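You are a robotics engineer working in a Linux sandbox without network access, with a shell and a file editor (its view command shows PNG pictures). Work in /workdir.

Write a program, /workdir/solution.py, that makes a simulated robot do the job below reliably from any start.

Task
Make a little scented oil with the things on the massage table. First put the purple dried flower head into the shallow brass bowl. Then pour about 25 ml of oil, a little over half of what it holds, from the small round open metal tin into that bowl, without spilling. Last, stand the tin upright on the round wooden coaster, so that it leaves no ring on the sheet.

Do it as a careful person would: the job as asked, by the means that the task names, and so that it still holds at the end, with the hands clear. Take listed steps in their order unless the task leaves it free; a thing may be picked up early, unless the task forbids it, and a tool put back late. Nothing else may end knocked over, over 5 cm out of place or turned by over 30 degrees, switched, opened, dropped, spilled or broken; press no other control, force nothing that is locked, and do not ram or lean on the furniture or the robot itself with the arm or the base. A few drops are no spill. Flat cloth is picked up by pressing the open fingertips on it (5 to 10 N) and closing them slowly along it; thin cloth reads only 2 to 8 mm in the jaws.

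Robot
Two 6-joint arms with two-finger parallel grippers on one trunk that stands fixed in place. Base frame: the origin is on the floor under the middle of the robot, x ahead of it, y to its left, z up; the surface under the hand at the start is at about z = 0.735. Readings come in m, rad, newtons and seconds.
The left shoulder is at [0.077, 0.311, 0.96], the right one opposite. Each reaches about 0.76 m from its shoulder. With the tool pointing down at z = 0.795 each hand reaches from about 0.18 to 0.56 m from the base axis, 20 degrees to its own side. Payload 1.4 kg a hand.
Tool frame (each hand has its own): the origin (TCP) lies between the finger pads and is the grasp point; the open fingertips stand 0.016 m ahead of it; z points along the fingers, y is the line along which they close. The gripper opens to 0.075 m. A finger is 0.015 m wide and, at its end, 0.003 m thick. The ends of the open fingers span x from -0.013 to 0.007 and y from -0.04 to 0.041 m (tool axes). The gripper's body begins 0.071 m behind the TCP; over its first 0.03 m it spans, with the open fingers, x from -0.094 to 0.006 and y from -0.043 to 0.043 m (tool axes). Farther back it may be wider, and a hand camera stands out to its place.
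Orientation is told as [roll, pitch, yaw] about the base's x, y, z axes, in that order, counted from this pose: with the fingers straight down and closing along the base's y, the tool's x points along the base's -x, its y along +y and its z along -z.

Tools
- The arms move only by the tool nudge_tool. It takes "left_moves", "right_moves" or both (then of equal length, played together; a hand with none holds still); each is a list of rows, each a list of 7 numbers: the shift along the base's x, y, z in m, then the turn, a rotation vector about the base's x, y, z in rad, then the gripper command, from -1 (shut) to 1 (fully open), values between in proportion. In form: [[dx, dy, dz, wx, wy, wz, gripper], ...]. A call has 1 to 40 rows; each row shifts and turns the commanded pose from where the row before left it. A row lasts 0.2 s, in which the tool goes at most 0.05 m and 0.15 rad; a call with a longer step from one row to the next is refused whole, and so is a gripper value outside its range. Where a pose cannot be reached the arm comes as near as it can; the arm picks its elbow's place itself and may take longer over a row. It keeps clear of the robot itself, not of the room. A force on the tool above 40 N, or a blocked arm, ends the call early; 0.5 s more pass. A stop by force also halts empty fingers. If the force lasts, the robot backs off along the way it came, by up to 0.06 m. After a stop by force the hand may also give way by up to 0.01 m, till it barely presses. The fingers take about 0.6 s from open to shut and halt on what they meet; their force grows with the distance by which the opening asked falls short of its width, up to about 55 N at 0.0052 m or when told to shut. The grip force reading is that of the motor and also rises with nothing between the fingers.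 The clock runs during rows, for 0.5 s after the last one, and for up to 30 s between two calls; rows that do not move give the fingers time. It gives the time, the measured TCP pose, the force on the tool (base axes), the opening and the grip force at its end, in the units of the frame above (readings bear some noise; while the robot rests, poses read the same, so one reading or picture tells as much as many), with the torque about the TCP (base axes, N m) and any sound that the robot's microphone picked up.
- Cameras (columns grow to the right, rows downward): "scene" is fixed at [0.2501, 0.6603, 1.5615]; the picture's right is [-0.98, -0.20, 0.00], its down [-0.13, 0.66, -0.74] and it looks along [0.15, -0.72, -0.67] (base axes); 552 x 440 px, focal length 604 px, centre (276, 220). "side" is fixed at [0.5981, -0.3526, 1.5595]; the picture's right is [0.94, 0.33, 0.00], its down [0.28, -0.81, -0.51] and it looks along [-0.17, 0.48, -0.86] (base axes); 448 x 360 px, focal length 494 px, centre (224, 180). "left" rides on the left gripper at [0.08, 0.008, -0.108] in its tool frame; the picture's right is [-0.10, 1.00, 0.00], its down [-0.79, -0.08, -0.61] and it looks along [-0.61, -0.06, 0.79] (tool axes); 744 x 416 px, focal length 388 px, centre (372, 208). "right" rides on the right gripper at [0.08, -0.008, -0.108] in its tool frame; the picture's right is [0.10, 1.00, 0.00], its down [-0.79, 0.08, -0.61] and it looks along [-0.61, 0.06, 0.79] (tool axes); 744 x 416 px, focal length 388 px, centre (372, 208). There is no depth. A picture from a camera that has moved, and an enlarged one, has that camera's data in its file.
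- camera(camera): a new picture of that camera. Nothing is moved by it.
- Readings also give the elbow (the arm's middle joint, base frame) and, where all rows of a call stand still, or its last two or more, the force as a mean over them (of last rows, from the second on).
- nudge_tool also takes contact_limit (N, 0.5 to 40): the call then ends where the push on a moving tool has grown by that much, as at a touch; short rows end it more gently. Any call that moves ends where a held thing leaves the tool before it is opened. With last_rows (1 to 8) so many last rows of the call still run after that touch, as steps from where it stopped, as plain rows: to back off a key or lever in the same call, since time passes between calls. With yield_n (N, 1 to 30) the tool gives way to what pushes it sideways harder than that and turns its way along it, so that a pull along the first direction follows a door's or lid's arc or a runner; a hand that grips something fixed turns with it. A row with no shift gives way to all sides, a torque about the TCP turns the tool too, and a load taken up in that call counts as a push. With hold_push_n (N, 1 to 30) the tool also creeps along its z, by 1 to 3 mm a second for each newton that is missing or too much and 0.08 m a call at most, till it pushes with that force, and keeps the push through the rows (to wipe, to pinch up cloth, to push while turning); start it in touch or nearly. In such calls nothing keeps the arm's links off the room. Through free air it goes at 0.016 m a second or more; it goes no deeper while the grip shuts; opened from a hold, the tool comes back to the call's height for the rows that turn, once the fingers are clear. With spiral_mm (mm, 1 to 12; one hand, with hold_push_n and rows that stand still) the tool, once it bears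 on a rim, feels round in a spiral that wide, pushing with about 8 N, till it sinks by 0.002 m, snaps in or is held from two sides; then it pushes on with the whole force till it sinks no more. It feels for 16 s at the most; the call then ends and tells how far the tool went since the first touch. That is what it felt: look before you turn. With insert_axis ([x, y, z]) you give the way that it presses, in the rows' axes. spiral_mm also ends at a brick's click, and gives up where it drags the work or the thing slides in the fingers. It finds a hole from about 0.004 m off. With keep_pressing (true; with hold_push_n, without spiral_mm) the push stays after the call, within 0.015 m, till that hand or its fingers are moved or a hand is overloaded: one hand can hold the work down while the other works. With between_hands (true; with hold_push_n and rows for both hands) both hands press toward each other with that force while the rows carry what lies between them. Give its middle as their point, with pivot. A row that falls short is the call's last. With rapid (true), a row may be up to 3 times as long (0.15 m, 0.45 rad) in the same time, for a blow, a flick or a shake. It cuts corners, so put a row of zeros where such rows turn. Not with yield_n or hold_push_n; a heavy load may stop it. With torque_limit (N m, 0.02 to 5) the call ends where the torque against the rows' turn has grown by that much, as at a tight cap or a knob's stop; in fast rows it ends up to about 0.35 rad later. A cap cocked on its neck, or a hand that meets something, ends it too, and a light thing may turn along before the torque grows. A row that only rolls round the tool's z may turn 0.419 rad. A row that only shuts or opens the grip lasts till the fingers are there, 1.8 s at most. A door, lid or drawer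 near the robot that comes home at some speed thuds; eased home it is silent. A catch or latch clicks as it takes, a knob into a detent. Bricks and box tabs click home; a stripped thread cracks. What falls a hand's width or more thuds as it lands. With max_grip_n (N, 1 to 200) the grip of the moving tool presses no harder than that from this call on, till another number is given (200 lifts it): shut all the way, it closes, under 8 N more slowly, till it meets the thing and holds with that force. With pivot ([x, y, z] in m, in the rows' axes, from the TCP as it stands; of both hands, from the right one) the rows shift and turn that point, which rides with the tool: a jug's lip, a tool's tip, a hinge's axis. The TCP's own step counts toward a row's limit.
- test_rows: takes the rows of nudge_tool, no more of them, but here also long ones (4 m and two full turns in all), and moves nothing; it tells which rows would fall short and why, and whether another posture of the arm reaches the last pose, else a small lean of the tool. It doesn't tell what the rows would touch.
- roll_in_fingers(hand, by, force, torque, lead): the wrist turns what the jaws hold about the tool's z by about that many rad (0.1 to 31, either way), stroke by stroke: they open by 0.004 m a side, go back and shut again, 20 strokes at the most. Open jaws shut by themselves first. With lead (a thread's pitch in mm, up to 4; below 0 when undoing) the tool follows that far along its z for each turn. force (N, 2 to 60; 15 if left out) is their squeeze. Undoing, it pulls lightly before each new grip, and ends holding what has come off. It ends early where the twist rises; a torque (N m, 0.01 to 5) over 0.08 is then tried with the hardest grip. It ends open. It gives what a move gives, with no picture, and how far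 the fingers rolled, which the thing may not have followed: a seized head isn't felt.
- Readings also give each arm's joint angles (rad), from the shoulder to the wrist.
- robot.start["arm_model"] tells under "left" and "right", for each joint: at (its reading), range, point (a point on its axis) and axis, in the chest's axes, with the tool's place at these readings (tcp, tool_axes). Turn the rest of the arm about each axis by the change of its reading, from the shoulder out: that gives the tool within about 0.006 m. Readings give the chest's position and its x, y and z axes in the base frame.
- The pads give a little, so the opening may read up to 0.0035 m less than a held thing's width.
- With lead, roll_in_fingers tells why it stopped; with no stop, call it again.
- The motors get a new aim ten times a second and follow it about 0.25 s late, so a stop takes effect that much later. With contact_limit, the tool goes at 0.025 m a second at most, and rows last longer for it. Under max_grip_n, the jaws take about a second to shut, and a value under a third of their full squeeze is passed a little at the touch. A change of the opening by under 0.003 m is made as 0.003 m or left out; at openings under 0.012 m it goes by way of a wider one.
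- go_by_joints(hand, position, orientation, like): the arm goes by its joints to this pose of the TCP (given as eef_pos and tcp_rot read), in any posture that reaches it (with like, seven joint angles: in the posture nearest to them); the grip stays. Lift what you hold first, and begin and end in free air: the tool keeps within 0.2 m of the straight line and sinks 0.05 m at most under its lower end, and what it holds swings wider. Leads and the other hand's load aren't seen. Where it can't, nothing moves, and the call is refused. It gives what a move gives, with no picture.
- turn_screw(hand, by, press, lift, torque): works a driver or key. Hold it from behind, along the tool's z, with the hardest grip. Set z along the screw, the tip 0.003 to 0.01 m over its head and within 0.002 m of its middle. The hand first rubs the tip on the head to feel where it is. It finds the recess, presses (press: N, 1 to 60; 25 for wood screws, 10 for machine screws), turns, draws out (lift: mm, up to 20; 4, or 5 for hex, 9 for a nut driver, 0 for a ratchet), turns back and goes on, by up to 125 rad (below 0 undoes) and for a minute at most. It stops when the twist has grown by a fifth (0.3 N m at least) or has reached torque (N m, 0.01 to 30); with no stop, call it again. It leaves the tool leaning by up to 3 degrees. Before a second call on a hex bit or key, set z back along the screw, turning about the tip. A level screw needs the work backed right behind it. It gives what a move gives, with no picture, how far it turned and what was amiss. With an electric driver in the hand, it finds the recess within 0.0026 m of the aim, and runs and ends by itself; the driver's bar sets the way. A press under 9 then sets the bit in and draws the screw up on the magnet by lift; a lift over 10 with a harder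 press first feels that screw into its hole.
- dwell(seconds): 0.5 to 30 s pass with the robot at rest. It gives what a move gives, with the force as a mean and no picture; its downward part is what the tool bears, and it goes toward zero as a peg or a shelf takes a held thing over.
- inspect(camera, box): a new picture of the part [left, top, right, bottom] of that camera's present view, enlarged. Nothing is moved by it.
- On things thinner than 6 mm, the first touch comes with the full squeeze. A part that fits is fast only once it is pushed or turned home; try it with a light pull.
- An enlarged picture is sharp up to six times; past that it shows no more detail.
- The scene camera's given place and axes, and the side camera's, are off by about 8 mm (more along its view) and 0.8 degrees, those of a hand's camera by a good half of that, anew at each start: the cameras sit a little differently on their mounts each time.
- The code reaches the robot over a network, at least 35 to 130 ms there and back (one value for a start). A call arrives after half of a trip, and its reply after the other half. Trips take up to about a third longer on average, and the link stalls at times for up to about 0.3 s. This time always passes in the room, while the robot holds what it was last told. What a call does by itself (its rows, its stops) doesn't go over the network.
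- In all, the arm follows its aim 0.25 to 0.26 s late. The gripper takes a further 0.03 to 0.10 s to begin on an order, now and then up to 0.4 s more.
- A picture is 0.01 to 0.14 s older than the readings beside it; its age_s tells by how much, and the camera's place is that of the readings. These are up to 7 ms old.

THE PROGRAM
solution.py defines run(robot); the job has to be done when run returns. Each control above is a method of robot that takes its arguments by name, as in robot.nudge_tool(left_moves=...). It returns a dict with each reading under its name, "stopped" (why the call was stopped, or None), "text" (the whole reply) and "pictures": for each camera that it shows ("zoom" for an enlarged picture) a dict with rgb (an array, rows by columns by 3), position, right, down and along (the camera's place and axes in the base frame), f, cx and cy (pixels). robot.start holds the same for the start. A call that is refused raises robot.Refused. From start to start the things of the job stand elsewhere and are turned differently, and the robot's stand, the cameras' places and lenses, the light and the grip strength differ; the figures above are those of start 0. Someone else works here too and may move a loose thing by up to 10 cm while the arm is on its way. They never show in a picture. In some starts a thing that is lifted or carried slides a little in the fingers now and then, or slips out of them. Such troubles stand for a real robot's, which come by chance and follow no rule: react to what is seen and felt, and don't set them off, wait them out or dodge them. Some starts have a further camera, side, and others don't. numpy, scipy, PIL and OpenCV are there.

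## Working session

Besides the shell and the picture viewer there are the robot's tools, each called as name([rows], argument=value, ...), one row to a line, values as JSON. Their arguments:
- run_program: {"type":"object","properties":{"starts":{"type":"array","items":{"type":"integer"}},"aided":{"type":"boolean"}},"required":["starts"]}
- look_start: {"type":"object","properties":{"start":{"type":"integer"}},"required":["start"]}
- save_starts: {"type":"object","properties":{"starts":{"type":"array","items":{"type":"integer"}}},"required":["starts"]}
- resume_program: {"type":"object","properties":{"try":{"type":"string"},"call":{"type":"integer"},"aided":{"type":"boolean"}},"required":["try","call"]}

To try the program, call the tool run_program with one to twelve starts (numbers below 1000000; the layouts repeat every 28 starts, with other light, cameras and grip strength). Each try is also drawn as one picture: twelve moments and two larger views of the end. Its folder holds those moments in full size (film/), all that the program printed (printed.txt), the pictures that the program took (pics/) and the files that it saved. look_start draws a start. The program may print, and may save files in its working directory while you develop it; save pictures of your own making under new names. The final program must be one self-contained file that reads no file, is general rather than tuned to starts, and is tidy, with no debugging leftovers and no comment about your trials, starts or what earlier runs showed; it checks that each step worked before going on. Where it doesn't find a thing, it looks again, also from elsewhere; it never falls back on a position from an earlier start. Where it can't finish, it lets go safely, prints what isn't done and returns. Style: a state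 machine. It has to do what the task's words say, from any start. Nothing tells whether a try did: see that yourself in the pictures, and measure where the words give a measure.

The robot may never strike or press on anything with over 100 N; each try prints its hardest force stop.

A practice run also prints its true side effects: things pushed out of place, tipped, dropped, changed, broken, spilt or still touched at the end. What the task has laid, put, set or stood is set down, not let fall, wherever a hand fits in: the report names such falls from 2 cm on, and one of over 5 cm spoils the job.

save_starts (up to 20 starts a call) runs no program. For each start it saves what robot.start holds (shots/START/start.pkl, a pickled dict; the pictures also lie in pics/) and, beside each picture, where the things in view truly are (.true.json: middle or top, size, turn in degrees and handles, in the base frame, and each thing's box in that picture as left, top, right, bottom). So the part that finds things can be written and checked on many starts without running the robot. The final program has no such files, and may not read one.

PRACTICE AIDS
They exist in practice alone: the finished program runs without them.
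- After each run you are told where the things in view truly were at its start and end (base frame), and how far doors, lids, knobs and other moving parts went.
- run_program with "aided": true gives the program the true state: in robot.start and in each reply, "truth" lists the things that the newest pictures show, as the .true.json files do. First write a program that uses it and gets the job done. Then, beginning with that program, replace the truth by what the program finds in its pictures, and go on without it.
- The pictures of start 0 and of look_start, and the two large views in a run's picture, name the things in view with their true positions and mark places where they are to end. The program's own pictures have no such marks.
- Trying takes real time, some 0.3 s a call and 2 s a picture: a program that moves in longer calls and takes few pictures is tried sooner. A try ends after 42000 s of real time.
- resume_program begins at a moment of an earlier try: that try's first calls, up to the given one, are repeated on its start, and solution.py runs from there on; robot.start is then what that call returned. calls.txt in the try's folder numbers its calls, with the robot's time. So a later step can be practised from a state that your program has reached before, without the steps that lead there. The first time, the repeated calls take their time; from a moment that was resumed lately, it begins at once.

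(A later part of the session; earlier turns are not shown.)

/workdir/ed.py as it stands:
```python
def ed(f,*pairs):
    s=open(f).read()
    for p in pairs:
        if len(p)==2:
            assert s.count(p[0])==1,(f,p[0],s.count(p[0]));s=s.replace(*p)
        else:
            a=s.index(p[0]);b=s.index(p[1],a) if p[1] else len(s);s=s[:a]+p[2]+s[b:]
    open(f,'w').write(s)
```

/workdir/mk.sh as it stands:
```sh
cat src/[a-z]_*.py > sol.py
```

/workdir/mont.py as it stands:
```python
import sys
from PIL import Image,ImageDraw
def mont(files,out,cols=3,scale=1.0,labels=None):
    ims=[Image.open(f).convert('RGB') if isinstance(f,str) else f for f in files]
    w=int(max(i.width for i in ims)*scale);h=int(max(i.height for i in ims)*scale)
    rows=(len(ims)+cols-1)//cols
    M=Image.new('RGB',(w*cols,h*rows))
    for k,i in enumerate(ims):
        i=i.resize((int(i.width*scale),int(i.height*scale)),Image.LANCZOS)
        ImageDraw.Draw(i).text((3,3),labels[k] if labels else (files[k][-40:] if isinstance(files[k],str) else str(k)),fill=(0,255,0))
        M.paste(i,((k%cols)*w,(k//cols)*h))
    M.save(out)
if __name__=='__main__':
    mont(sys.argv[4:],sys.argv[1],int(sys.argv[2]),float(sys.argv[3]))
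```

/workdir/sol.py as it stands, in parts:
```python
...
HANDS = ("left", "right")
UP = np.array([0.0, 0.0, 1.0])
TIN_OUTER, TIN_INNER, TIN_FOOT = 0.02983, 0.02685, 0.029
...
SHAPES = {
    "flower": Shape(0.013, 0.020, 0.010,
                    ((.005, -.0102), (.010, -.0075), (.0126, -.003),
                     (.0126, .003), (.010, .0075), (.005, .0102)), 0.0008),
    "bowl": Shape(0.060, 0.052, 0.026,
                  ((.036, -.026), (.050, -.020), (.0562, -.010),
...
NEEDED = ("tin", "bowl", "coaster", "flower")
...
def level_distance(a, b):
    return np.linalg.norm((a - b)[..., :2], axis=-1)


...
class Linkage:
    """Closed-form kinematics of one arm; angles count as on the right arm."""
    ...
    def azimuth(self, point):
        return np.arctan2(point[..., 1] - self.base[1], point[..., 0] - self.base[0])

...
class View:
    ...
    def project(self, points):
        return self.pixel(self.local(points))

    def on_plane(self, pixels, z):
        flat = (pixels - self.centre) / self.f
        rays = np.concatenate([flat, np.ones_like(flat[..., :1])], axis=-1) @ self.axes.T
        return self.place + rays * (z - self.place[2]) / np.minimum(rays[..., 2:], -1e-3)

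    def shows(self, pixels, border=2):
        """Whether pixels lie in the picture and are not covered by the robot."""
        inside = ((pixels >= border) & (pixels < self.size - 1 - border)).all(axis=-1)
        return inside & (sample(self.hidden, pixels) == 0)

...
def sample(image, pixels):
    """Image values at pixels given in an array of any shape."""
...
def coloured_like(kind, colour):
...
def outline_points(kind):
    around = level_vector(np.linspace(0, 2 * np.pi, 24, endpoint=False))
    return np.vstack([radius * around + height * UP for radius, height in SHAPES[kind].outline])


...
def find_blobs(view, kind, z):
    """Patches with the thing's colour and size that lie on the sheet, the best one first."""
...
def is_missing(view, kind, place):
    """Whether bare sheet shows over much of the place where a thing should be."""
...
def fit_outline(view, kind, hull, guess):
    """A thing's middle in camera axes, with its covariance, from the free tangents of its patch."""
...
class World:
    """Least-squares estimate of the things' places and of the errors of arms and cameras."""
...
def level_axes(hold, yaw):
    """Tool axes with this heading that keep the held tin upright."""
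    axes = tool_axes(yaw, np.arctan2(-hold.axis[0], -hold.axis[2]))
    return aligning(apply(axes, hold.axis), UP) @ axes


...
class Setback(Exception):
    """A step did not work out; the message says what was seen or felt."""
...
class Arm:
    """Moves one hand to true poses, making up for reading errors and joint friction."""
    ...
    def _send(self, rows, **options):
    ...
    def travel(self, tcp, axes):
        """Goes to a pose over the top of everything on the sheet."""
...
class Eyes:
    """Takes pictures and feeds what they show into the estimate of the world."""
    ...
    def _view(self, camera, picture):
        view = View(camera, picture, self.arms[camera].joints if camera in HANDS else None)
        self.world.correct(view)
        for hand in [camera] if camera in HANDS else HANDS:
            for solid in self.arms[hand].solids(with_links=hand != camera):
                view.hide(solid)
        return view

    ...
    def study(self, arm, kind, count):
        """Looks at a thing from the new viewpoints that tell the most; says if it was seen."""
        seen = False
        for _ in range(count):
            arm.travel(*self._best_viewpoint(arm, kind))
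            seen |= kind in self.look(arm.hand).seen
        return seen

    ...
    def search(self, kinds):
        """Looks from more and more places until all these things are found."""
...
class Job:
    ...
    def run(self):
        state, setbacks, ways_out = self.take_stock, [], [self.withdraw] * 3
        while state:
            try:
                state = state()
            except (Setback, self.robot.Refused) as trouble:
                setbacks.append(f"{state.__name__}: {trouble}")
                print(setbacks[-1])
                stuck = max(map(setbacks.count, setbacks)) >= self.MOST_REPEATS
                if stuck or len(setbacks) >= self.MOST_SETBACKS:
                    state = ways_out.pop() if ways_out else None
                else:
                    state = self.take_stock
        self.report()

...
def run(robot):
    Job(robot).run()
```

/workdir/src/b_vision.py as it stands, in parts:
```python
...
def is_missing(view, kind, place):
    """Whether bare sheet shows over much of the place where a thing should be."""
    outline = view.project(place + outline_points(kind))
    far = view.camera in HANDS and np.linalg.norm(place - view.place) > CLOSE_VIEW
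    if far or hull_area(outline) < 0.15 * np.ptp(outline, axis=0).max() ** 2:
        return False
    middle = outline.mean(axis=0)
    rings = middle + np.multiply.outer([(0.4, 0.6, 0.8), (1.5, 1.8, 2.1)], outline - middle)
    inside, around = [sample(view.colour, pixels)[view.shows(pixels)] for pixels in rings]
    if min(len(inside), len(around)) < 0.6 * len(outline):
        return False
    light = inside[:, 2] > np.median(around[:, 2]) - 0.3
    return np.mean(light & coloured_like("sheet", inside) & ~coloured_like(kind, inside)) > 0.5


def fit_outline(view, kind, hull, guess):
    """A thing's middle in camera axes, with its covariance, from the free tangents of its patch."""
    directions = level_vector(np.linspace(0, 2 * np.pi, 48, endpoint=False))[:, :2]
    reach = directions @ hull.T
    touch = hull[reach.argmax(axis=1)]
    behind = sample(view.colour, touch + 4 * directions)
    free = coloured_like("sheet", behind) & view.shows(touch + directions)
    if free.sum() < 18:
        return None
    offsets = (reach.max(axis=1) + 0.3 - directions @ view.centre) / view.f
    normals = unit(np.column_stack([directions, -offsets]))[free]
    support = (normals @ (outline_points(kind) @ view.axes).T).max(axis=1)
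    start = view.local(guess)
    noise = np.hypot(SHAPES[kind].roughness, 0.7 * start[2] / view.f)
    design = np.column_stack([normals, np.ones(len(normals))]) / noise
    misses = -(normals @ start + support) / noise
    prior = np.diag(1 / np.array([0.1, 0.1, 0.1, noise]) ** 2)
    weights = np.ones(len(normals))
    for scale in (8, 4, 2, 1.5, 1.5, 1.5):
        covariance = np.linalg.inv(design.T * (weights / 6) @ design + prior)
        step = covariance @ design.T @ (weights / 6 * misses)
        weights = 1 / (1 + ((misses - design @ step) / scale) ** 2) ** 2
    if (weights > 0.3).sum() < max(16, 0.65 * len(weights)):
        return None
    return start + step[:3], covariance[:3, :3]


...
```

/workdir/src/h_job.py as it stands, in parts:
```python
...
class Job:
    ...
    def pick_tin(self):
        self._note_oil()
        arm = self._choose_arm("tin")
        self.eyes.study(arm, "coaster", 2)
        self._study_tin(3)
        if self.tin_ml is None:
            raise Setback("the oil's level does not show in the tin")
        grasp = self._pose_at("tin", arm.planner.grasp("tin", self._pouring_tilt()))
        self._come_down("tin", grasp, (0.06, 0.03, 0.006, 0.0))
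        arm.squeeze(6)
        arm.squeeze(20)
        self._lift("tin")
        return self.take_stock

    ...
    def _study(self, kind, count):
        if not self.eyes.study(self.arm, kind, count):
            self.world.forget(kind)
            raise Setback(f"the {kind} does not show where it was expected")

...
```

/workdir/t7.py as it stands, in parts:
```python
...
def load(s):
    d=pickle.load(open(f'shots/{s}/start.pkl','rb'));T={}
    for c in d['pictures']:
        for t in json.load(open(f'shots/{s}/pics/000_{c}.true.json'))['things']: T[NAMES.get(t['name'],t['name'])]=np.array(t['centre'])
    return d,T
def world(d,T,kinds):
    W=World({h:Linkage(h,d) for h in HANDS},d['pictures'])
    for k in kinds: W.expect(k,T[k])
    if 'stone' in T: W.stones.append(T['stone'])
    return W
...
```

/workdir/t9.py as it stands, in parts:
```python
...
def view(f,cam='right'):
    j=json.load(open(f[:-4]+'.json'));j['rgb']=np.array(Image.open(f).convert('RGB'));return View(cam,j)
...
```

```bash
cd /workdir && P=runs/063_start44/pics; python3 mont.py m1.png 2 1.2 $P/000_scene.png $P/016_scene.png $P/136_scene.png $P/209_scene.png
```

```text
(no output)
```

View /workdir/m1.png

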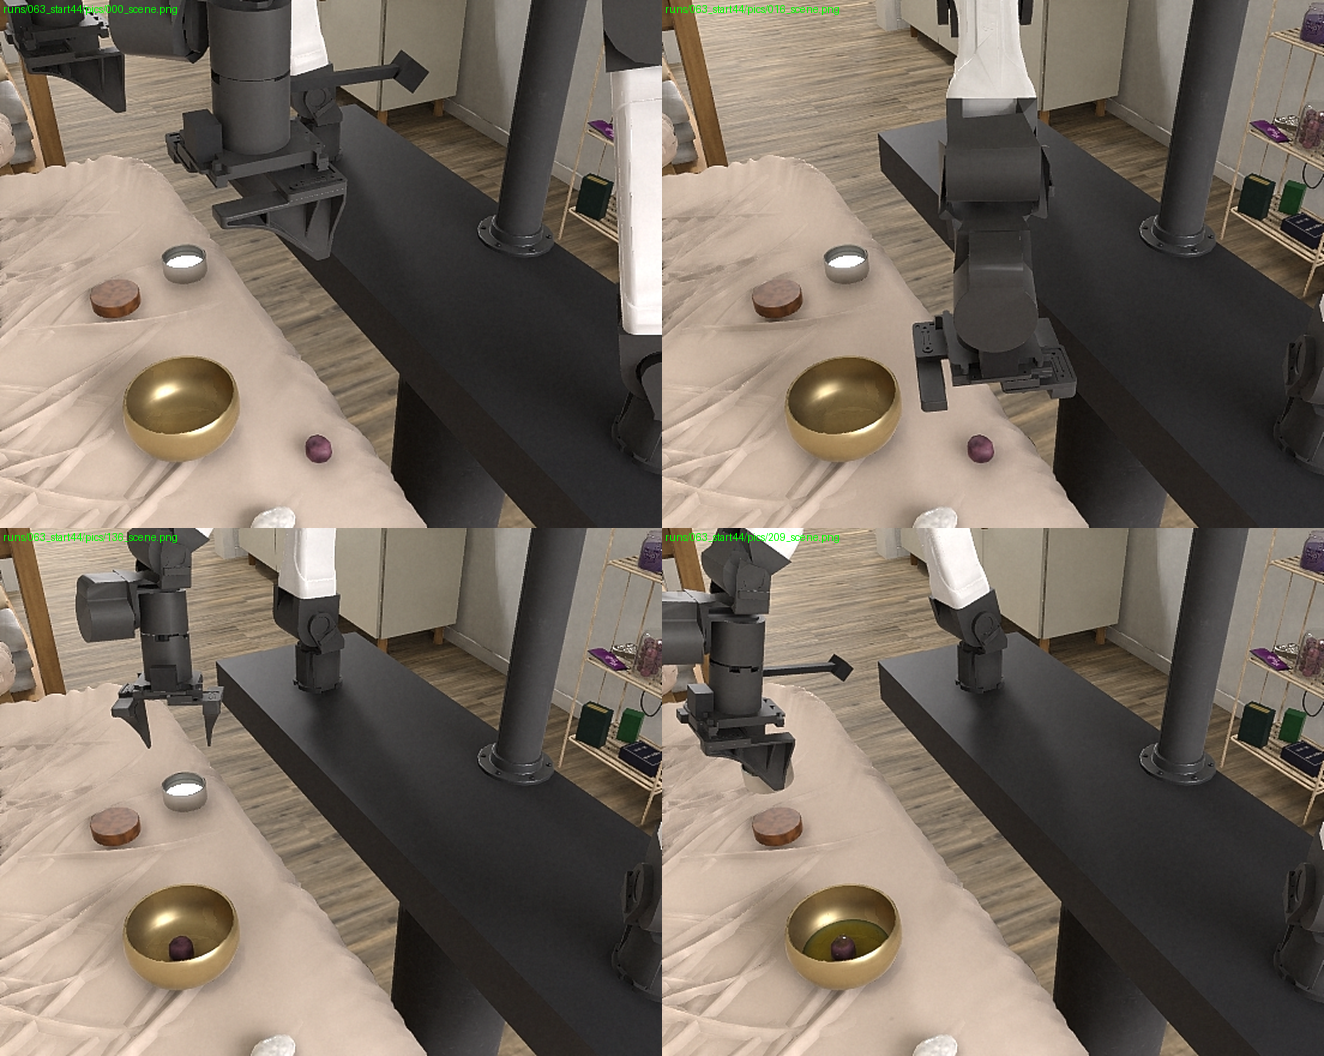

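```bash
cd /workdir && ls shots | tr '\n' ' '; ls shots/0 shots/0/pics; python3 -c "
import json;print(json.load(open([f for f in __import__('glob').glob('shots/0/pics/*scene*.true.json')][0])))" | cut -c1-1200
```

```text
0 1 10 11 12 13 14 15 16 17 2 3 4 5 6 7 8 9 shots/0:
pics
start.pkl

shots/0/pics:
000_left.json
000_left.png
000_left.true.json
000_right.json
000_right.png
000_right.true.json
000_scene.json
000_scene.png
000_scene.true.json
000_side.json
000_side.png
000_side.true.json
{'time_s': 0.0, 'things': [{'name': 'dried flower head', 'centre': [0.487, 0.063, 0.745], 'size': [0.026, 0.024, 0.02], 'yaw': 71.0, 'tilt': 0, 'foot_top_z': [0.735, 0.755], 'box': [197, 319, 213, 336]}, {'name': 'singing bowl', 'centre': [0.376, 0.026, 0.761], 'size': [0.12, 0.12, 0.052], 'yaw': -120.0, 'tilt': 0, 'foot_top_z': [0.735, 0.787], 'box': [238, 280, 305, 324]}, {'name': 'empty balm tin', 'centre': [0.541, -0.117, 0.748], 'size': [0.06, 0.06, 0.026], 'yaw': -114.0, 'tilt': 0, 'foot_top_z': [0.735, 0.761], 'box': [188, 233, 220, 264]}, {'name': 'wooden coaster', 'centre': [0.686, -0.021, 0.744], 'size': [0.062, 0.062, 0.018], 'yaw': 79.0, 'tilt': 0, 'foot_top_z': [0.735, 0.753], 'box': [96, 260, 131, 291]}, {'name': 'knee bolster', 'centre': [0.45, 0.75, 0.85], 'corners': [[0.431, 0.898, 0.857], [0.391, 0.613, 0.857], [0.469, 0.602, 0.857], [0.509, 0.887, 0.857]], 'top_z': 0.903}, {'name': 'neck pillow', 'centre': [0.26, 0.81, 0.841], 'corners': [[0.298, 0.959, 0.82], [0.197, 0.95, 0.82], [0.222, 0.661, 0.82], [0.323, 0.67, 0.82]], 'top_z': 0.908}]}
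```

save_starts(starts=[28,29,30,31,32,33,34,35,36,37,38,39,40,41,42,43,44,45])

```text
shots/28: start.pkl, pics/000_scene.true.json, pics/000_right.true.json, pics/000_left.true.json, pics/000_side.true.json
shots/29: start.pkl, pics/000_scene.true.json, pics/000_right.true.json, pics/000_left.true.json, pics/000_side.true.json
shots/30: start.pkl, pics/000_scene.true.json, pics/000_right.true.json, pics/000_left.true.json, pics/000_side.true.json
shots/31: start.pkl, pics/000_scene.true.json, pics/000_right.true.json, pics/000_left.true.json, pics/000_side.true.json
shots/32: start.pkl, pics/000_scene.true.json, pics/000_right.true.json, pics/000_left.true.json, pics/000_side.true.json
shots/33: start.pkl, pics/000_scene.true.json, pics/000_right.true.json, pics/000_left.true.json, pics/000_side.true.json
shots/34: start.pkl, pics/000_scene.true.json, pics/000_right.true.json, pics/000_left.true.json, pics/000_side.true.json
shots/35: start.pkl, pics/000_scene.true.json, pics/000_right.true.json, pics/000_left.true.json, pics/000_side.true.json
shots/36: start.pkl, pics/000_scene.true.json, pics/000_right.true.json, pics/000_left.true.json, pics/000_side.true.json
shots/37: start.pkl, pics/000_scene.true.json, pics/000_right.true.json, pics/000_left.true.json, pics/000_side.true.json
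shots/38: start.pkl, pics/000_scene.true.json, pics/000_right.true.json, pics/000_left.true.json, pics/000_side.true.json
shots/39: start.pkl, pics/000_scene.true.json, pics/000_right.true.json, pics/000_left.true.json, pics/000_side.true.json
shots/40: start.pkl, pics/000_scene.true.json, pics/000_right.true.json, pics/000_left.true.json, pics/000_side.true.json
shots/41: start.pkl, pics/000_scene.true.json, pics/000_right.true.json, pics/000_left.true.json, pics/000_side.true.json
shots/42: start.pkl, pics/000_scene.true.json, pics/000_right.true.json, pics/000_left.true.json, pics/000_side.true.json
shots/43: start.pkl, pics/000_scene.true.json, pics/000_right.true.json, pics/000_left.true.json, pics/000_side.true.json
shots/44: start.pkl, pics/000_scene.true.json, pics/000_right.true.json, pics/000_left.true.json, pics/000_side.true.json
shots/45: start.pkl, pics/000_scene.true.json, pics/000_right.true.json, pics/000_left.true.json, pics/000_side.true.json
```

save_starts(starts=[56,57,58,59,60,61,62,63,64,65,66,67,68,69,70,71,72,73])

```text
shots/56: start.pkl, pics/000_scene.true.json, pics/000_right.true.json, pics/000_left.true.json, pics/000_side.true.json
shots/57: start.pkl, pics/000_scene.true.json, pics/000_right.true.json, pics/000_left.true.json, pics/000_side.true.json
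shots/58: start.pkl, pics/000_scene.true.json, pics/000_right.true.json, pics/000_left.true.json, pics/000_side.true.json
shots/59: start.pkl, pics/000_scene.true.json, pics/000_right.true.json, pics/000_left.true.json, pics/000_side.true.json
shots/60: start.pkl, pics/000_scene.true.json, pics/000_right.true.json, pics/000_left.true.json, pics/000_side.true.json
shots/61: start.pkl, pics/000_scene.true.json, pics/000_right.true.json, pics/000_left.true.json, pics/000_side.true.json
shots/62: start.pkl, pics/000_scene.true.json, pics/000_right.true.json, pics/000_left.true.json, pics/000_side.true.json
shots/63: start.pkl, pics/000_scene.true.json, pics/000_right.true.json, pics/000_left.true.json, pics/000_side.true.json
shots/64: start.pkl, pics/000_scene.true.json, pics/000_right.true.json, pics/000_left.true.json, pics/000_side.true.json
shots/65: start.pkl, pics/000_scene.true.json, pics/000_right.true.json, pics/000_left.true.json, pics/000_side.true.json
shots/66: start.pkl, pics/000_scene.true.json, pics/000_right.true.json, pics/000_left.true.json, pics/000_side.true.json
shots/67: start.pkl, pics/000_scene.true.json, pics/000_right.true.json, pics/000_left.true.json, pics/000_side.true.json
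shots/68: start.pkl, pics/000_scene.true.json, pics/000_right.true.json, pics/000_left.true.json, pics/000_side.true.json
shots/69: start.pkl, pics/000_scene.true.json, pics/000_right.true.json, pics/000_left.true.json, pics/000_side.true.json
shots/70: start.pkl, pics/000_scene.true.json, pics/000_right.true.json, pics/000_left.true.json, pics/000_side.true.json
shots/71: start.pkl, pics/000_scene.true.json, pics/000_right.true.json, pics/000_left.true.json, pics/000_side.true.json
shots/72: start.pkl, pics/000_scene.true.json, pics/000_right.true.json, pics/000_left.true.json, pics/000_side.true.json
shots/73: start.pkl, pics/000_scene.true.json, pics/000_right.true.json, pics/000_left.true.json, pics/000_side.true.json
```

save_starts(starts=[84,85,86,87,88,89,90,91,92,93,94,95,96,97,98,99,100,101])

```text
shots/84: start.pkl, pics/000_scene.true.json, pics/000_right.true.json, pics/000_left.true.json, pics/000_side.true.json
shots/85: start.pkl, pics/000_scene.true.json, pics/000_right.true.json, pics/000_left.true.json, pics/000_side.true.json
shots/86: start.pkl, pics/000_scene.true.json, pics/000_right.true.json, pics/000_left.true.json, pics/000_side.true.json
shots/87: start.pkl, pics/000_scene.true.json, pics/000_right.true.json, pics/000_left.true.json, pics/000_side.true.json
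shots/88: start.pkl, pics/000_scene.true.json, pics/000_right.true.json, pics/000_left.true.json, pics/000_side.true.json
shots/89: start.pkl, pics/000_scene.true.json, pics/000_right.true.json, pics/000_left.true.json, pics/000_side.true.json
shots/90: start.pkl, pics/000_scene.true.json, pics/000_right.true.json, pics/000_left.true.json, pics/000_side.true.json
shots/91: start.pkl, pics/000_scene.true.json, pics/000_right.true.json, pics/000_left.true.json, pics/000_side.true.json
shots/92: start.pkl, pics/000_scene.true.json, pics/000_right.true.json, pics/000_left.true.json, pics/000_side.true.json
shots/93: start.pkl, pics/000_scene.true.json, pics/000_right.true.json, pics/000_left.true.json, pics/000_side.true.json
shots/94: start.pkl, pics/000_scene.true.json, pics/000_right.true.json, pics/000_left.true.json, pics/000_side.true.json
shots/95: start.pkl, pics/000_scene.true.json, pics/000_right.true.json, pics/000_left.true.json, pics/000_side.true.json
shots/96: start.pkl, pics/000_scene.true.json, pics/000_right.true.json, pics/000_left.true.json, pics/000_side.true.json
shots/97: start.pkl, pics/000_scene.true.json, pics/000_right.true.json, pics/000_left.true.json, pics/000_side.true.json
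shots/98: start.pkl, pics/000_scene.true.json, pics/000_right.true.json, pics/000_left.true.json, pics/000_side.true.json
shots/99: start.pkl, pics/000_scene.true.json, pics/000_right.true.json, pics/000_left.true.json, pics/000_side.true.json
shots/100: start.pkl, pics/000_scene.true.json, pics/000_right.true.json, pics/000_left.true.json, pics/000_side.true.json
shots/101: start.pkl, pics/000_scene.true.json, pics/000_right.true.json, pics/000_left.true.json, pics/000_side.true.json
```

save_starts(starts=[112,113,114,115,116,117,118,119,120,121,122,123,124,125,126,127,128,129])

```text
shots/112: start.pkl, pics/000_scene.true.json, pics/000_right.true.json, pics/000_left.true.json, pics/000_side.true.json
shots/113: start.pkl, pics/000_scene.true.json, pics/000_right.true.json, pics/000_left.true.json, pics/000_side.true.json
shots/114: start.pkl, pics/000_scene.true.json, pics/000_right.true.json, pics/000_left.true.json, pics/000_side.true.json
shots/115: start.pkl, pics/000_scene.true.json, pics/000_right.true.json, pics/000_left.true.json, pics/000_side.true.json
shots/116: start.pkl, pics/000_scene.true.json, pics/000_right.true.json, pics/000_left.true.json, pics/000_side.true.json
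shots/117: start.pkl, pics/000_scene.true.json, pics/000_right.true.json, pics/000_left.true.json, pics/000_side.true.json
shots/118: start.pkl, pics/000_scene.true.json, pics/000_right.true.json, pics/000_left.true.json, pics/000_side.true.json
shots/119: start.pkl, pics/000_scene.true.json, pics/000_right.true.json, pics/000_left.true.json, pics/000_side.true.json
shots/120: start.pkl, pics/000_scene.true.json, pics/000_right.true.json, pics/000_left.true.json, pics/000_side.true.json
shots/121: start.pkl, pics/000_scene.true.json, pics/000_right.true.json, pics/000_left.true.json, pics/000_side.true.json
shots/122: start.pkl, pics/000_scene.true.json, pics/000_right.true.json, pics/000_left.true.json, pics/000_side.true.json
shots/123: start.pkl, pics/000_scene.true.json, pics/000_right.true.json, pics/000_left.true.json, pics/000_side.true.json
shots/124: start.pkl, pics/000_scene.true.json, pics/000_right.true.json, pics/000_left.true.json, pics/000_side.true.json
shots/125: start.pkl, pics/000_scene.true.json, pics/000_right.true.json, pics/000_left.true.json, pics/000_side.true.json
shots/126: start.pkl, pics/000_scene.true.json, pics/000_right.true.json, pics/000_left.true.json, pics/000_side.true.json
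shots/127: start.pkl, pics/000_scene.true.json, pics/000_right.true.json, pics/000_left.true.json, pics/000_side.true.json
shots/128: start.pkl, pics/000_scene.true.json, pics/000_right.true.json, pics/000_left.true.json, pics/000_side.true.json
shots/129: start.pkl, pics/000_scene.true.json, pics/000_right.true.json, pics/000_left.true.json, pics/000_side.true.json
```

```bash
cd /workdir && cat > t12.py <<'E'
import pickle,json,glob,sys,numpy as np,collections
from sol import *
import sol
from PIL import Image
from mont import mont
NAMES={'dried flower head':'flower','singing bowl':'bowl','empty balm tin':'tin','wooden coaster':'coaster','howlite stone':'stone'}
def cases():
    for s in sorted(int(d.split('/')[1]) for d in glob.glob('shots/*')):
        st=pickle.load(open(f'shots/{s}/start.pkl','rb'))
        class R: start=st
        W=World({h:Linkage(h,st) for h in HANDS},set(st['pictures']))
        arms={h:Arm(R,h,W,dict(st)) for h in HANDS}
        E=Eyes.__new__(Eyes);E.world,E.arms=W,arms
        for c,p in st['pictures'].items():
            T={NAMES[t['name']]:t for t in json.load(open(f'shots/{s}/pics/000_{c}.true.json'))['things'] if t['name'] in NAMES and 'box' in t}
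            yield s,c,p,E._view(c,p),T
def crop(p,px,r=45):
    return Image.fromarray(p['rgb']).crop((int(px[0]-r),int(px[1]-r),int(px[0]+r),int(px[1]+r))).resize((150,150))
if __name__=='__main__':
    N=collections.Counter();ims=[];labs=[];fi=[];fl=[];rng=np.random.default_rng(0);mi=[];ml=[]
    for s,c,p,v,T in cases():
        for k in NEEDED:
            z=.735+SHAPES[k].middle
            blobs=find_blobs(v,k,z)
            good=[b for b in blobs[:3] if k=='tin' or fit_outline(v,k,b.hull,b.place) is not None]
            place=None
            if k in T:
                b=np.array(T[k]['box'],float);px=(b[:2]+b[2:])/2-.5;place=v.on_plane(px,z)
                full=v.shows(v.project(place+1.2*outline_points(k)),6).all()
                if full:
                    hit=any(level_distance(b.place,place)<.025 for b in good)
                    N[k,'n']+=1;N[k,'hit']+=hit
                    if not hit: ims.append(crop(p,px));labs.append(f'{s} {c} {k} {len(blobs)}')
                if is_missing(v,k,place): N[k,'falsemiss']+=1;mi.append(crop(p,px));ml.append(f'{s} {c} {k}')
            for b in good:
                if place is None or level_distance(b.place,place)>.05:
                    N[k,'false']+=1;fi.append(crop(p,b.hull.mean(0)));fl.append(f'{s} {c} {k} {b.place[1]:.2f}')
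            if c not in HANDS:
                for _ in range(10):
                    q=np.array([rng.uniform(.3,.7),rng.uniform(-.4,.2),z])
                    if all(level_distance(q,np.array(t['centre']))>SHAPES[k].radius+.1 for t in T.values()) and v.shows(v.project(q+outline_points(k))).all():
                        N[k,'bare']+=1;N[k,'baremiss']+=is_missing(v,k,q)
    for k in NEEDED: print(k,{a:int(n) for (kk,a),n in N.items() if kk==k})
    for I,L,o in ((ims,labs,'m1.png'),(fi,fl,'m2.png'),(mi,ml,'m3.png')):
        if I: mont(I[:80],o,10,1,L)
E
time python3 t12.py
```

```text
tin {'n': 229, 'hit': 223, 'bare': 533, 'baremiss': 528, 'false': 13, 'falsemiss': 1}
bowl {'bare': 290, 'baremiss': 289, 'n': 188, 'hit': 186}
coaster {'n': 264, 'hit': 260, 'bare': 565, 'baremiss': 562, 'false': 1, 'falsemiss': 1}
flower {'bare': 726, 'baremiss': 723, 'n': 260, 'hit': 257}
real	0m7.985s
user	0m7.056s
sys	0m0.834s
```

```bash
cd /workdir && python3 mont.py m4.png 1 1 m1.png m2.png m3.png
```

```text
(no output)
```

View /workdir/m4.png

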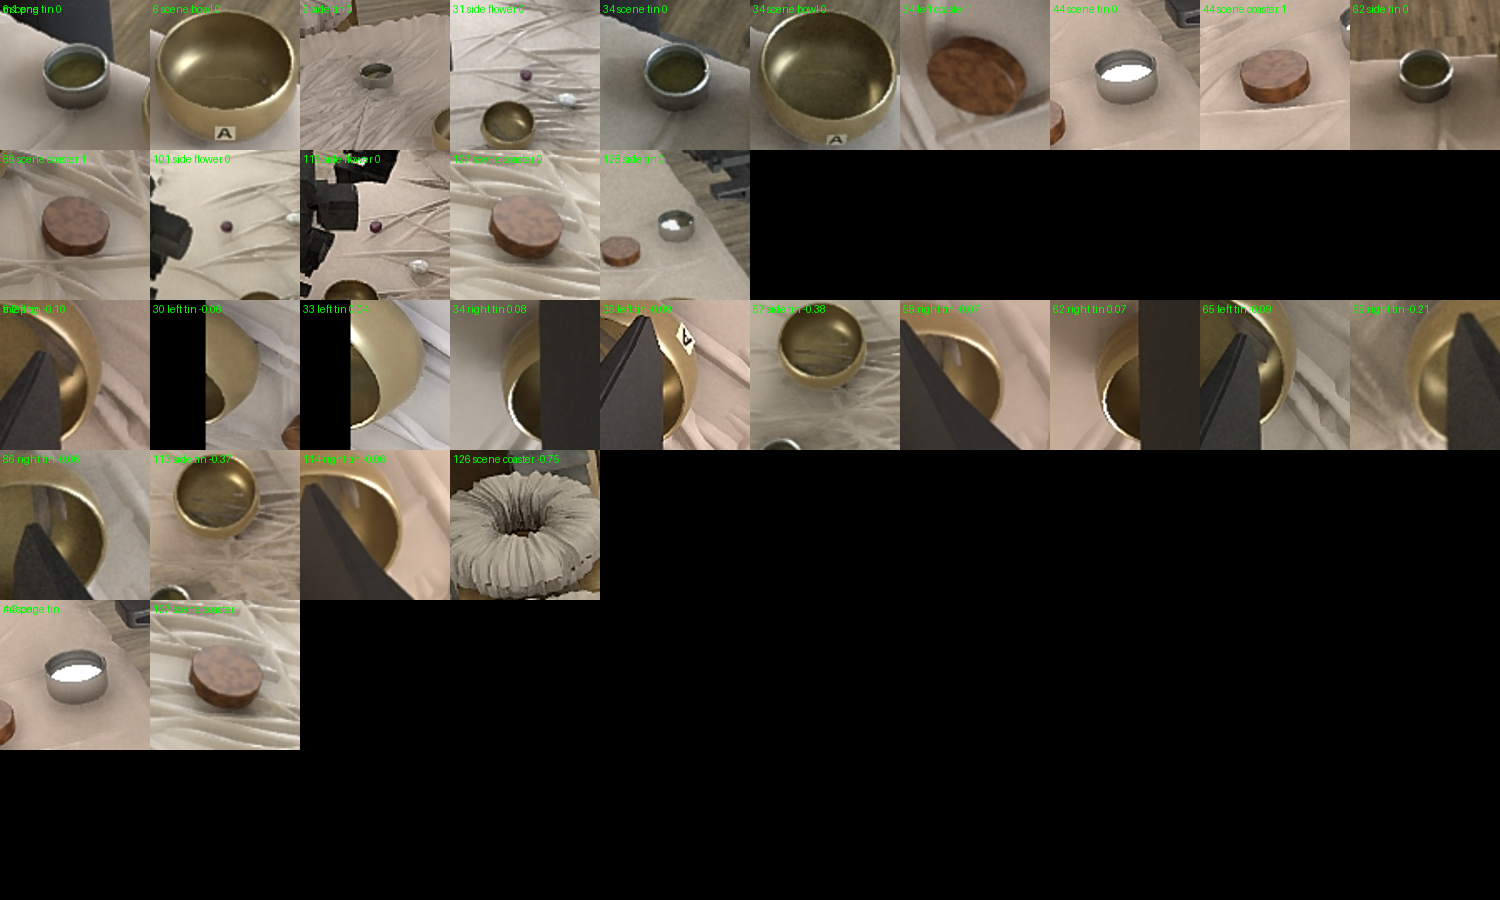

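```bash
cd /workdir && cat > t13.py <<'E'
from t12 import *
def share(view,kind,place,tol):
    outline = view.project(place + outline_points(kind))
    middle = outline.mean(axis=0)
    rings = middle + np.multiply.outer([(0.4, 0.6, 0.8), (1.5, 1.8, 2.1)], outline - middle)
    inside, around = [sample(view.colour, pixels)[view.shows(pixels)] for pixels in rings]
    if min(len(inside), len(around)) < 0.6 * len(outline): return None
    d=np.abs(inside-np.median(around,axis=0))
    return [np.mean((d<t).all(1)&coloured_like('sheet',inside)) for t in tol]
tol=[(.03,.03,.2),(.04,.04,.2),(.05,.05,.2),(.05,.05,.3),(.04,.06,.25),(.06,.06,.3)]
A=collections.defaultdict(list);B=collections.defaultdict(list);rng=np.random.default_rng(0)
for s,c,p,v,T in cases():
    for k in NEEDED:
        z=.735+SHAPES[k].middle
        if k in T:
            b=np.array(T[k]['box'],float);px=(b[:2]+b[2:])/2-.5;place=v.on_plane(px,z)
            for _ in range(4):
                r=share(v,k,place+np.append(rng.normal(0,.002,2),0),tol)
                if r and v.shows(v.project(place+1.2*outline_points(k)),6).mean()>.8: A[k].append(r)
        for _ in range(10):
            q=np.array([rng.uniform(.3,.7),rng.uniform(-.4,.2),z])
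            if c not in HANDS and all(level_distance(q,np.array(t['centre']))>SHAPES[k].radius+.1 for t in T.values()) and v.shows(v.project(q+outline_points(k))).all():
                r=share(v,k,q,tol)
                if r: B[k].append(r)
np.set_printoptions(precision=2,suppress=True)
for k in NEEDED: print(k,'present max',np.max(A[k],0),'bare>.5',np.mean(np.array(B[k])>.5,0))
E
python3 t13.py
```

```text
tin present max [0.03 0.06 0.08 0.11 0.1  0.12] bare>.5 [0.99 0.99 0.99 0.99 0.99 0.99]
bowl present max [0.03 0.04 0.04 0.06 0.05 0.06] bare>.5 [0.99 0.99 0.99 0.99 0.99 0.99]
coaster present max [0.15 0.16 0.16 0.21 0.19 0.21] bare>.5 [0.99 0.99 0.99 0.99 0.99 0.99]
flower present max [0.07 0.09 0.1  0.12 0.14 0.15] bare>.5 [0.98 0.99 0.99 0.99 0.99 0.99]
```

```bash
cd /workdir && python3 - <<'E'
from ed import ed
ed('src/b_vision.py',
("    light = inside[:, 2] >","\n\ndef fit_outline","""    alike = (np.abs(inside - np.median(around, axis=0)) < [0.05, 0.05, 0.3]).all(axis=1)
    return np.mean(alike & coloured_like("sheet", inside)) > 0.5
"""))
ed('src/h_job.py',
("""        self.eyes.study(arm, "coaster", 2)
""","""        if level_distance(self.world.place("tin"), self.world.place("coaster")) > 2 * TIN_OUTER:
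            self._study("coaster", 2)
"""))
E
sh mk.sh; python3 t12.py; grep -A4 '== pick_tin' runs/06[1-3]*/dev.txt | grep -v '== pick_tin\|DETOUR' | awk '/^--/{print "";next}{printf "%s ", ($0 ~ / C\[/ ? "C" : "-")}'
```

```text
tin {'n': 229, 'hit': 223, 'bare': 533, 'baremiss': 525, 'false': 13}
bowl {'bare': 290, 'baremiss': 289, 'n': 188, 'hit': 186}
coaster {'n': 264, 'hit': 260, 'bare': 565, 'baremiss': 560, 'false': 1}
flower {'bare': 726, 'baremiss': 722, 'n': 260, 'hit': 257}
C C C C 
C C C C 
C C C C 
- C C C 
C C C C 
C C C C 
C C C 
C C C C 
C C C C 
C C C C 
C C C C 
C C - - 
C C C C 
C C - C 
C C C C 
C C C - 
C C 
C C C - 
C C C C 
C C C - 
C C C 
C C C C 
```

```bash
cd /workdir && python3 - <<'E'
from ed import ed
ed('src/h_job.py',
("            except (Setback, self.robot.Refused) as trouble:","            except (Setback, self.robot.Refused, LookupError, ValueError, cv2.error) as trouble:"))
E
cat > expT.py <<'E'
def PREPARE(R):
    R.start=dict(R.start);R.start['pictures']={k:v for k,v in R.start['pictures'].items() if k!='side'}
def EXPERIMENT(job,R):
    orig=job.stand_tin;done=[];job.flower_done=True;job.eyes.search(['tin']);home=job.world.place('tin')
    def stand_tin():
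        if not done:
            done.append(1);a=job.arm;W=job.world
            p=(home+W.place('coaster'))/2;ax=level_axes(a.hold,a.linkage.azimuth(p))
            a.travel(p+(.013+.03)*UP-ax@a.hold.middle,ax)
            with suppress(Setback): a._send([[0]*6+[1]]*2)
            with suppress(Setback): a._send([[0]*6+[a.grip]]*2)
            P('   DROPPED ON PURPOSE');raise Setback('dropped')
        return orig()
    job.stand_tin=stand_tin
    job.run()
E
sh mk.sh; cat sol.py dev.py expT.py > solution.py
```

```text
(no output)
```

run_program(starts=[127,86,69], aided=true)

```text
start 127: the program ran to its end; ended at 322 s after 200 calls; force stops 0; side effects: none; picture: runs/068_start127/film.png
truly, at the start (base frame, m): dried flower head middle [0.449, 0.418, 0.745], turned 17.0 degrees; singing bowl middle [0.392, 0.129, 0.761], turned -179.0 degrees; empty balm tin middle [0.429, -0.122, 0.748], turned 126.0 degrees; wooden coaster middle [0.602, 0.124, 0.744], turned -137.0 degrees; neck pillow middle [0.26, 0.86, 0.841]; knee bolster middle [0.45, 0.8, 0.85]; howlite stone middle [0.49, 0.331, 0.746], turned 0.0 degrees
truly, at the end (base frame, m): dried flower head middle [0.449, 0.418, 0.745], turned 17.0 degrees; singing bowl middle [0.392, 0.129, 0.761], turned -179.0 degrees; empty balm tin middle [0.602, 0.124, 0.766], turned 131.0 degrees; wooden coaster middle [0.602, 0.124, 0.744], turned -137.0 degrees; howlite stone middle [0.49, 0.331, 0.746], turned 0.0 degrees; neck pillow middle [0.26, 0.86, 0.841]; knee bolster middle [0.45, 0.8, 0.85]; cradle clamp lever middle [0.382, -0.7, 0.653], turned to 0.0 degrees (shut 0.0, open 80.0)
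truly, parts that move: cradle clamp lever turns from 0 (shut) to 80 (open) degrees: 0 at the start, 0 to 0 on the way, 0 at the end
stand_tin: dropped
Done (about 24 ml poured)

start 86: the program ran to its end; ended at 280 s after 183 calls; force stops 0; side effects: none; picture: runs/068_start86/film.png
truly, at the start (base frame, m): dried flower head middle [0.48, 0.075, 0.745], turned 37.0 degrees; singing bowl middle [0.486, -0.123, 0.761], turned 25.0 degrees; empty balm tin middle [0.584, -0.345, 0.748], turned -30.0 degrees; wooden coaster middle [0.624, -0.1, 0.744], turned -56.0 degrees; neck pillow middle [0.36, 0.81, 0.841]; knee bolster middle [0.55, 0.75, 0.85]
truly, at the end (base frame, m): dried flower head middle [0.48, 0.075, 0.745], turned 37.0 degrees; singing bowl middle [0.486, -0.123, 0.761], turned 25.0 degrees; empty balm tin middle [0.626, -0.1, 0.766], turned -49.0 degrees; wooden coaster middle [0.624, -0.1, 0.744], turned -56.0 degrees; neck pillow middle [0.36, 0.81, 0.841]; knee bolster middle [0.55, 0.75, 0.85]
stand_tin: dropped
Done (about 24 ml poured)

start 69: the program ran to its end; ended at 286 s after 172 calls; force stops 0; side effects: none; picture: runs/068_start69/film.png
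truly, at the start (base frame, m): dried flower head middle [0.388, 0.112, 0.745], turned 143.0 degrees; singing bowl middle [0.484, -0.172, 0.761], turned 57.0 degrees; empty balm tin middle [0.341, -0.495, 0.748], turned -108.0 degrees; wooden coaster middle [0.67, -0.42, 0.744], turned -25.0 degrees
truly, at the end (base frame, m): dried flower head middle [0.388, 0.112, 0.745], turned 143.0 degrees; singing bowl middle [0.422, -0.128, 0.761], turned 55.0 degrees; empty balm tin middle [0.674, -0.42, 0.766], turned -67.0 degrees; wooden coaster middle [0.67, -0.42, 0.744], turned -25.0 degrees; neck pillow middle [0.31, 0.76, 0.841]; knee bolster middle [0.5, 0.7, 0.85]
truly, parts that move: face cradle turns from -15 (shut) to 20 (open) degrees: 0 at the start, 0 to 0 on the way, 0 at the end; arm sling turns from -14 (shut) to 14 (open) degrees: 0 at the start, 0 to 0 on the way, 0 at the end
stand_tin: dropped
Done (about 24 ml poured)
```

```bash
cd /workdir && grep -h -A14 'DROPPED' runs/068*/dev.txt | cut -c1-140
```

```text
 96   174    DROPPED ON PURPOSE
 96   174 == take_stock
100   179 look scene b[-2.  2.] c[-2.3  1.9] f[-4.1  2.5] z1.2   
102   187 look scene B[-2.  2.] c[-2.3  1.9] F[-4.1  2.5] z1.1   
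105   192 look left T[-3.1  1.7] B[-2.1  1.3] c[-2.4  1.4] F[-4.3  1.2] z1.5 [317. 302. 980.] [6.1] 
107   192 look scene T[-2.   2.1] B[-1.8  1.5] c[-2.1  1.8] F[-4.2  1.6] z1.5  [6.1] 
107   192 == pick_tin
110   198 look left T[-1.9  1.7] b[-1.5  1.3] C[-1.8  1.4] f[-3.8  1.5] z1.5 [477.  61. 843.] [6.1] 
113   203 look left T[-1.7  1.8] b[-1.7  1.3] C[-1.7  1.6] f[-4.   1.5] z1.6 [524. 147. 844.] [5.7] 
115   209 look left t[-1.5  1.8] b[-1.6  1.4] C[-1.7  1.5] F[-3.8  1.5] z1.5 [ 352. -112.  842.]  
119   219 look left T[-1.3  1.8] b[-1.5  1.4] C[-1.6  1.5] f[-3.7  1.5] z1.4 [484. 141. 844.] [6.1] 
123   230 look left T[-1.3  1.8] b[-1.4  1.4] C[-1.4  1.6] F[-3.6  1.6] z1.4 [399. -78. 845.] [6.6] 
126   234 look scene T[-1.3  1.9] b[-1.4  1.5] c[-1.4  1.7] F[-3.5  1.7] z1.5  [7.] 
128   234 look left T[-1.6  1.9] b[-1.6  1.3] C[-2.1  1.5] f[-3.8  1.4] z1.4 [505.   4. 836.] [5.9] 
134   241 look left T[-1.6  2.1] b[-1.8  1.3] C[-2.3  1.7] f[-4.   1.5] z1.3 [508.   4. 787.] [5.9] 
--
 89   163    DROPPED ON PURPOSE
 89   163 == take_stock
 93   169 look scene B[-2.6 -5.7] C[-3.5 -9.8] F[ 0.3 -3.5] z0.6   
 96   174 look scene T[-5.1 -7.2] B[-2.6 -5.6] C[-3.6 -9.4] F[ 0.2 -4. ] z0.5  [5.9] 
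 96   174 == pick_tin
 99   180 look right T[-5.  -7.3] b[-2.4 -5.7] C[-3.6 -9.7] f[ 0.3 -4. ] z0.7 [ 583. -362.  843.] [6.3] 
102   187 look right T[-4.8 -7.6] b[-2.4 -5.5] C[-3.3 -9.8] f[ 0.3 -3.5] z0.6 [ 471. -387.  838.] [6.1] 
105   194 look right T[-4.8 -7.5] b[-2.4 -5.4] C[-3.4 -9.6] f[ 0.3 -3.6] z0.6 [ 502. -391.  896.] [5.4] 
108   198 look right T[-4.9 -7.4] b[-2.6 -5.4] C[-3.5 -9.4] f[ 0.1 -3.6] z0.7 [ 431. -273.  894.] [6.3] 
111   207 look right T[-4.7 -7.3] b[-2.5 -5.2] C[-3.3 -9.3] f[ 0.3 -3.5] z0.7 [ 480. -401.  897.] [7.2] 
114   212 look scene T[-4.7 -7.2] B[-2.5 -5.2] C[-3.4 -9.2] F[ 0.3 -3.8] z0.7  [7.] 
115   212 look right t[-4.9 -7.4] b[-2.3 -5.3] C[-3.4 -9.6] f[ 0.4 -3.7] z0.7 [ 497. -467.  833.]  
120   218 look right T[-5.  -7.3] b[-2.5 -5.2] C[-3.4 -9.5] f[ 0.4 -3.7] z0.5 [ 498. -470.  787.] [6.6] 
125   223 look right T[-4.9 -7.3] b[-2.4 -5.1] C[-3.4 -9.4] f[ 0.4 -3.6] z0.7 [ 498. -471.  761.] [6.6] 
128   225 look right T[-5.1 -7.4] b[-2.4 -5.2] C[-3.4 -9.4] f[ 0.4 -3.7] z0.7 [ 497. -471.  756.] [6.6] 
--
 81   151    DROPPED ON PURPOSE
 81   151 == take_stock
 86   156 look scene T[0.8 0.3] b[ 1.9 -1. ] c[ 2.  -1.2] F[ 0.9 -0.3] z-0.0  [7.] 
 86   156 == pick_tin
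 89   161 look right T[0.7 0.2] B[ 1.8 -1. ] C[ 1.8 -1.2] F[ 0.7 -0.3] z0.1 [472. -82. 891.] [7.2] 
 92   166 look right T[ 0.8 -0.2] B[ 1.8 -1.2] C[ 1.9 -1.2] F[ 0.7 -0.5] z0.2 [ 567. -226.  839.] [7.] 
 95   169 look right T[ 0.6 -0.2] B[ 1.6 -1.2] C[ 1.6 -1.3] F[ 0.6 -0.7] z0.1 [ 505. -341.  891.] [7.] 
 98   174 look right T[0.9 0. ] B[ 1.8 -1.1] C[ 1.9 -1.2] F[ 0.8 -0.6] z0.2 [ 450. -235.  894.] [7.] 
101   181 look right T[0.9 0.1] B[ 1.8 -0.8] C[ 1.9 -0.9] f[ 0.8 -0.3] z0.1 [ 496. -135.  841.] [7.] 
104   189 look scene T[0.8 0.1] b[ 1.8 -0.9] c[ 1.8 -1. ] F[ 0.8 -0.4] z0.1  [6.1] 
105   189 look right t[0.8 0. ] B[ 1.8 -1. ] C[ 1.9 -1.1] F[ 0.8 -0.4] z0.2 [ 604. -223.  836.]  
112   197 look right T[ 0.9 -0. ] b[ 1.8 -1. ] c[ 1.9 -1. ] f[ 0.9 -0.4] z0.3 [ 604. -225.  785.] [7.2] 
116   201 look right T[ 0.9 -0. ] b[ 1.9 -0.9] c[ 2.  -0.9] f[ 1.  -0.3] z0.2 [ 603. -225.  762.] [7.2] 
127   209 look right T[0.8 0.2] b[ 1.8 -0.8] c[ 1.8 -0.8] f[ 0.9 -0.3] z0.1 [ 603. -226.  754.] [7.2] 
129   213    squeeze 6 0.0591 6.0
```

```bash
cd /workdir && sh mk.sh; cat sol.py dev.py expB.py > solution.py
```

```text
(no output)
```

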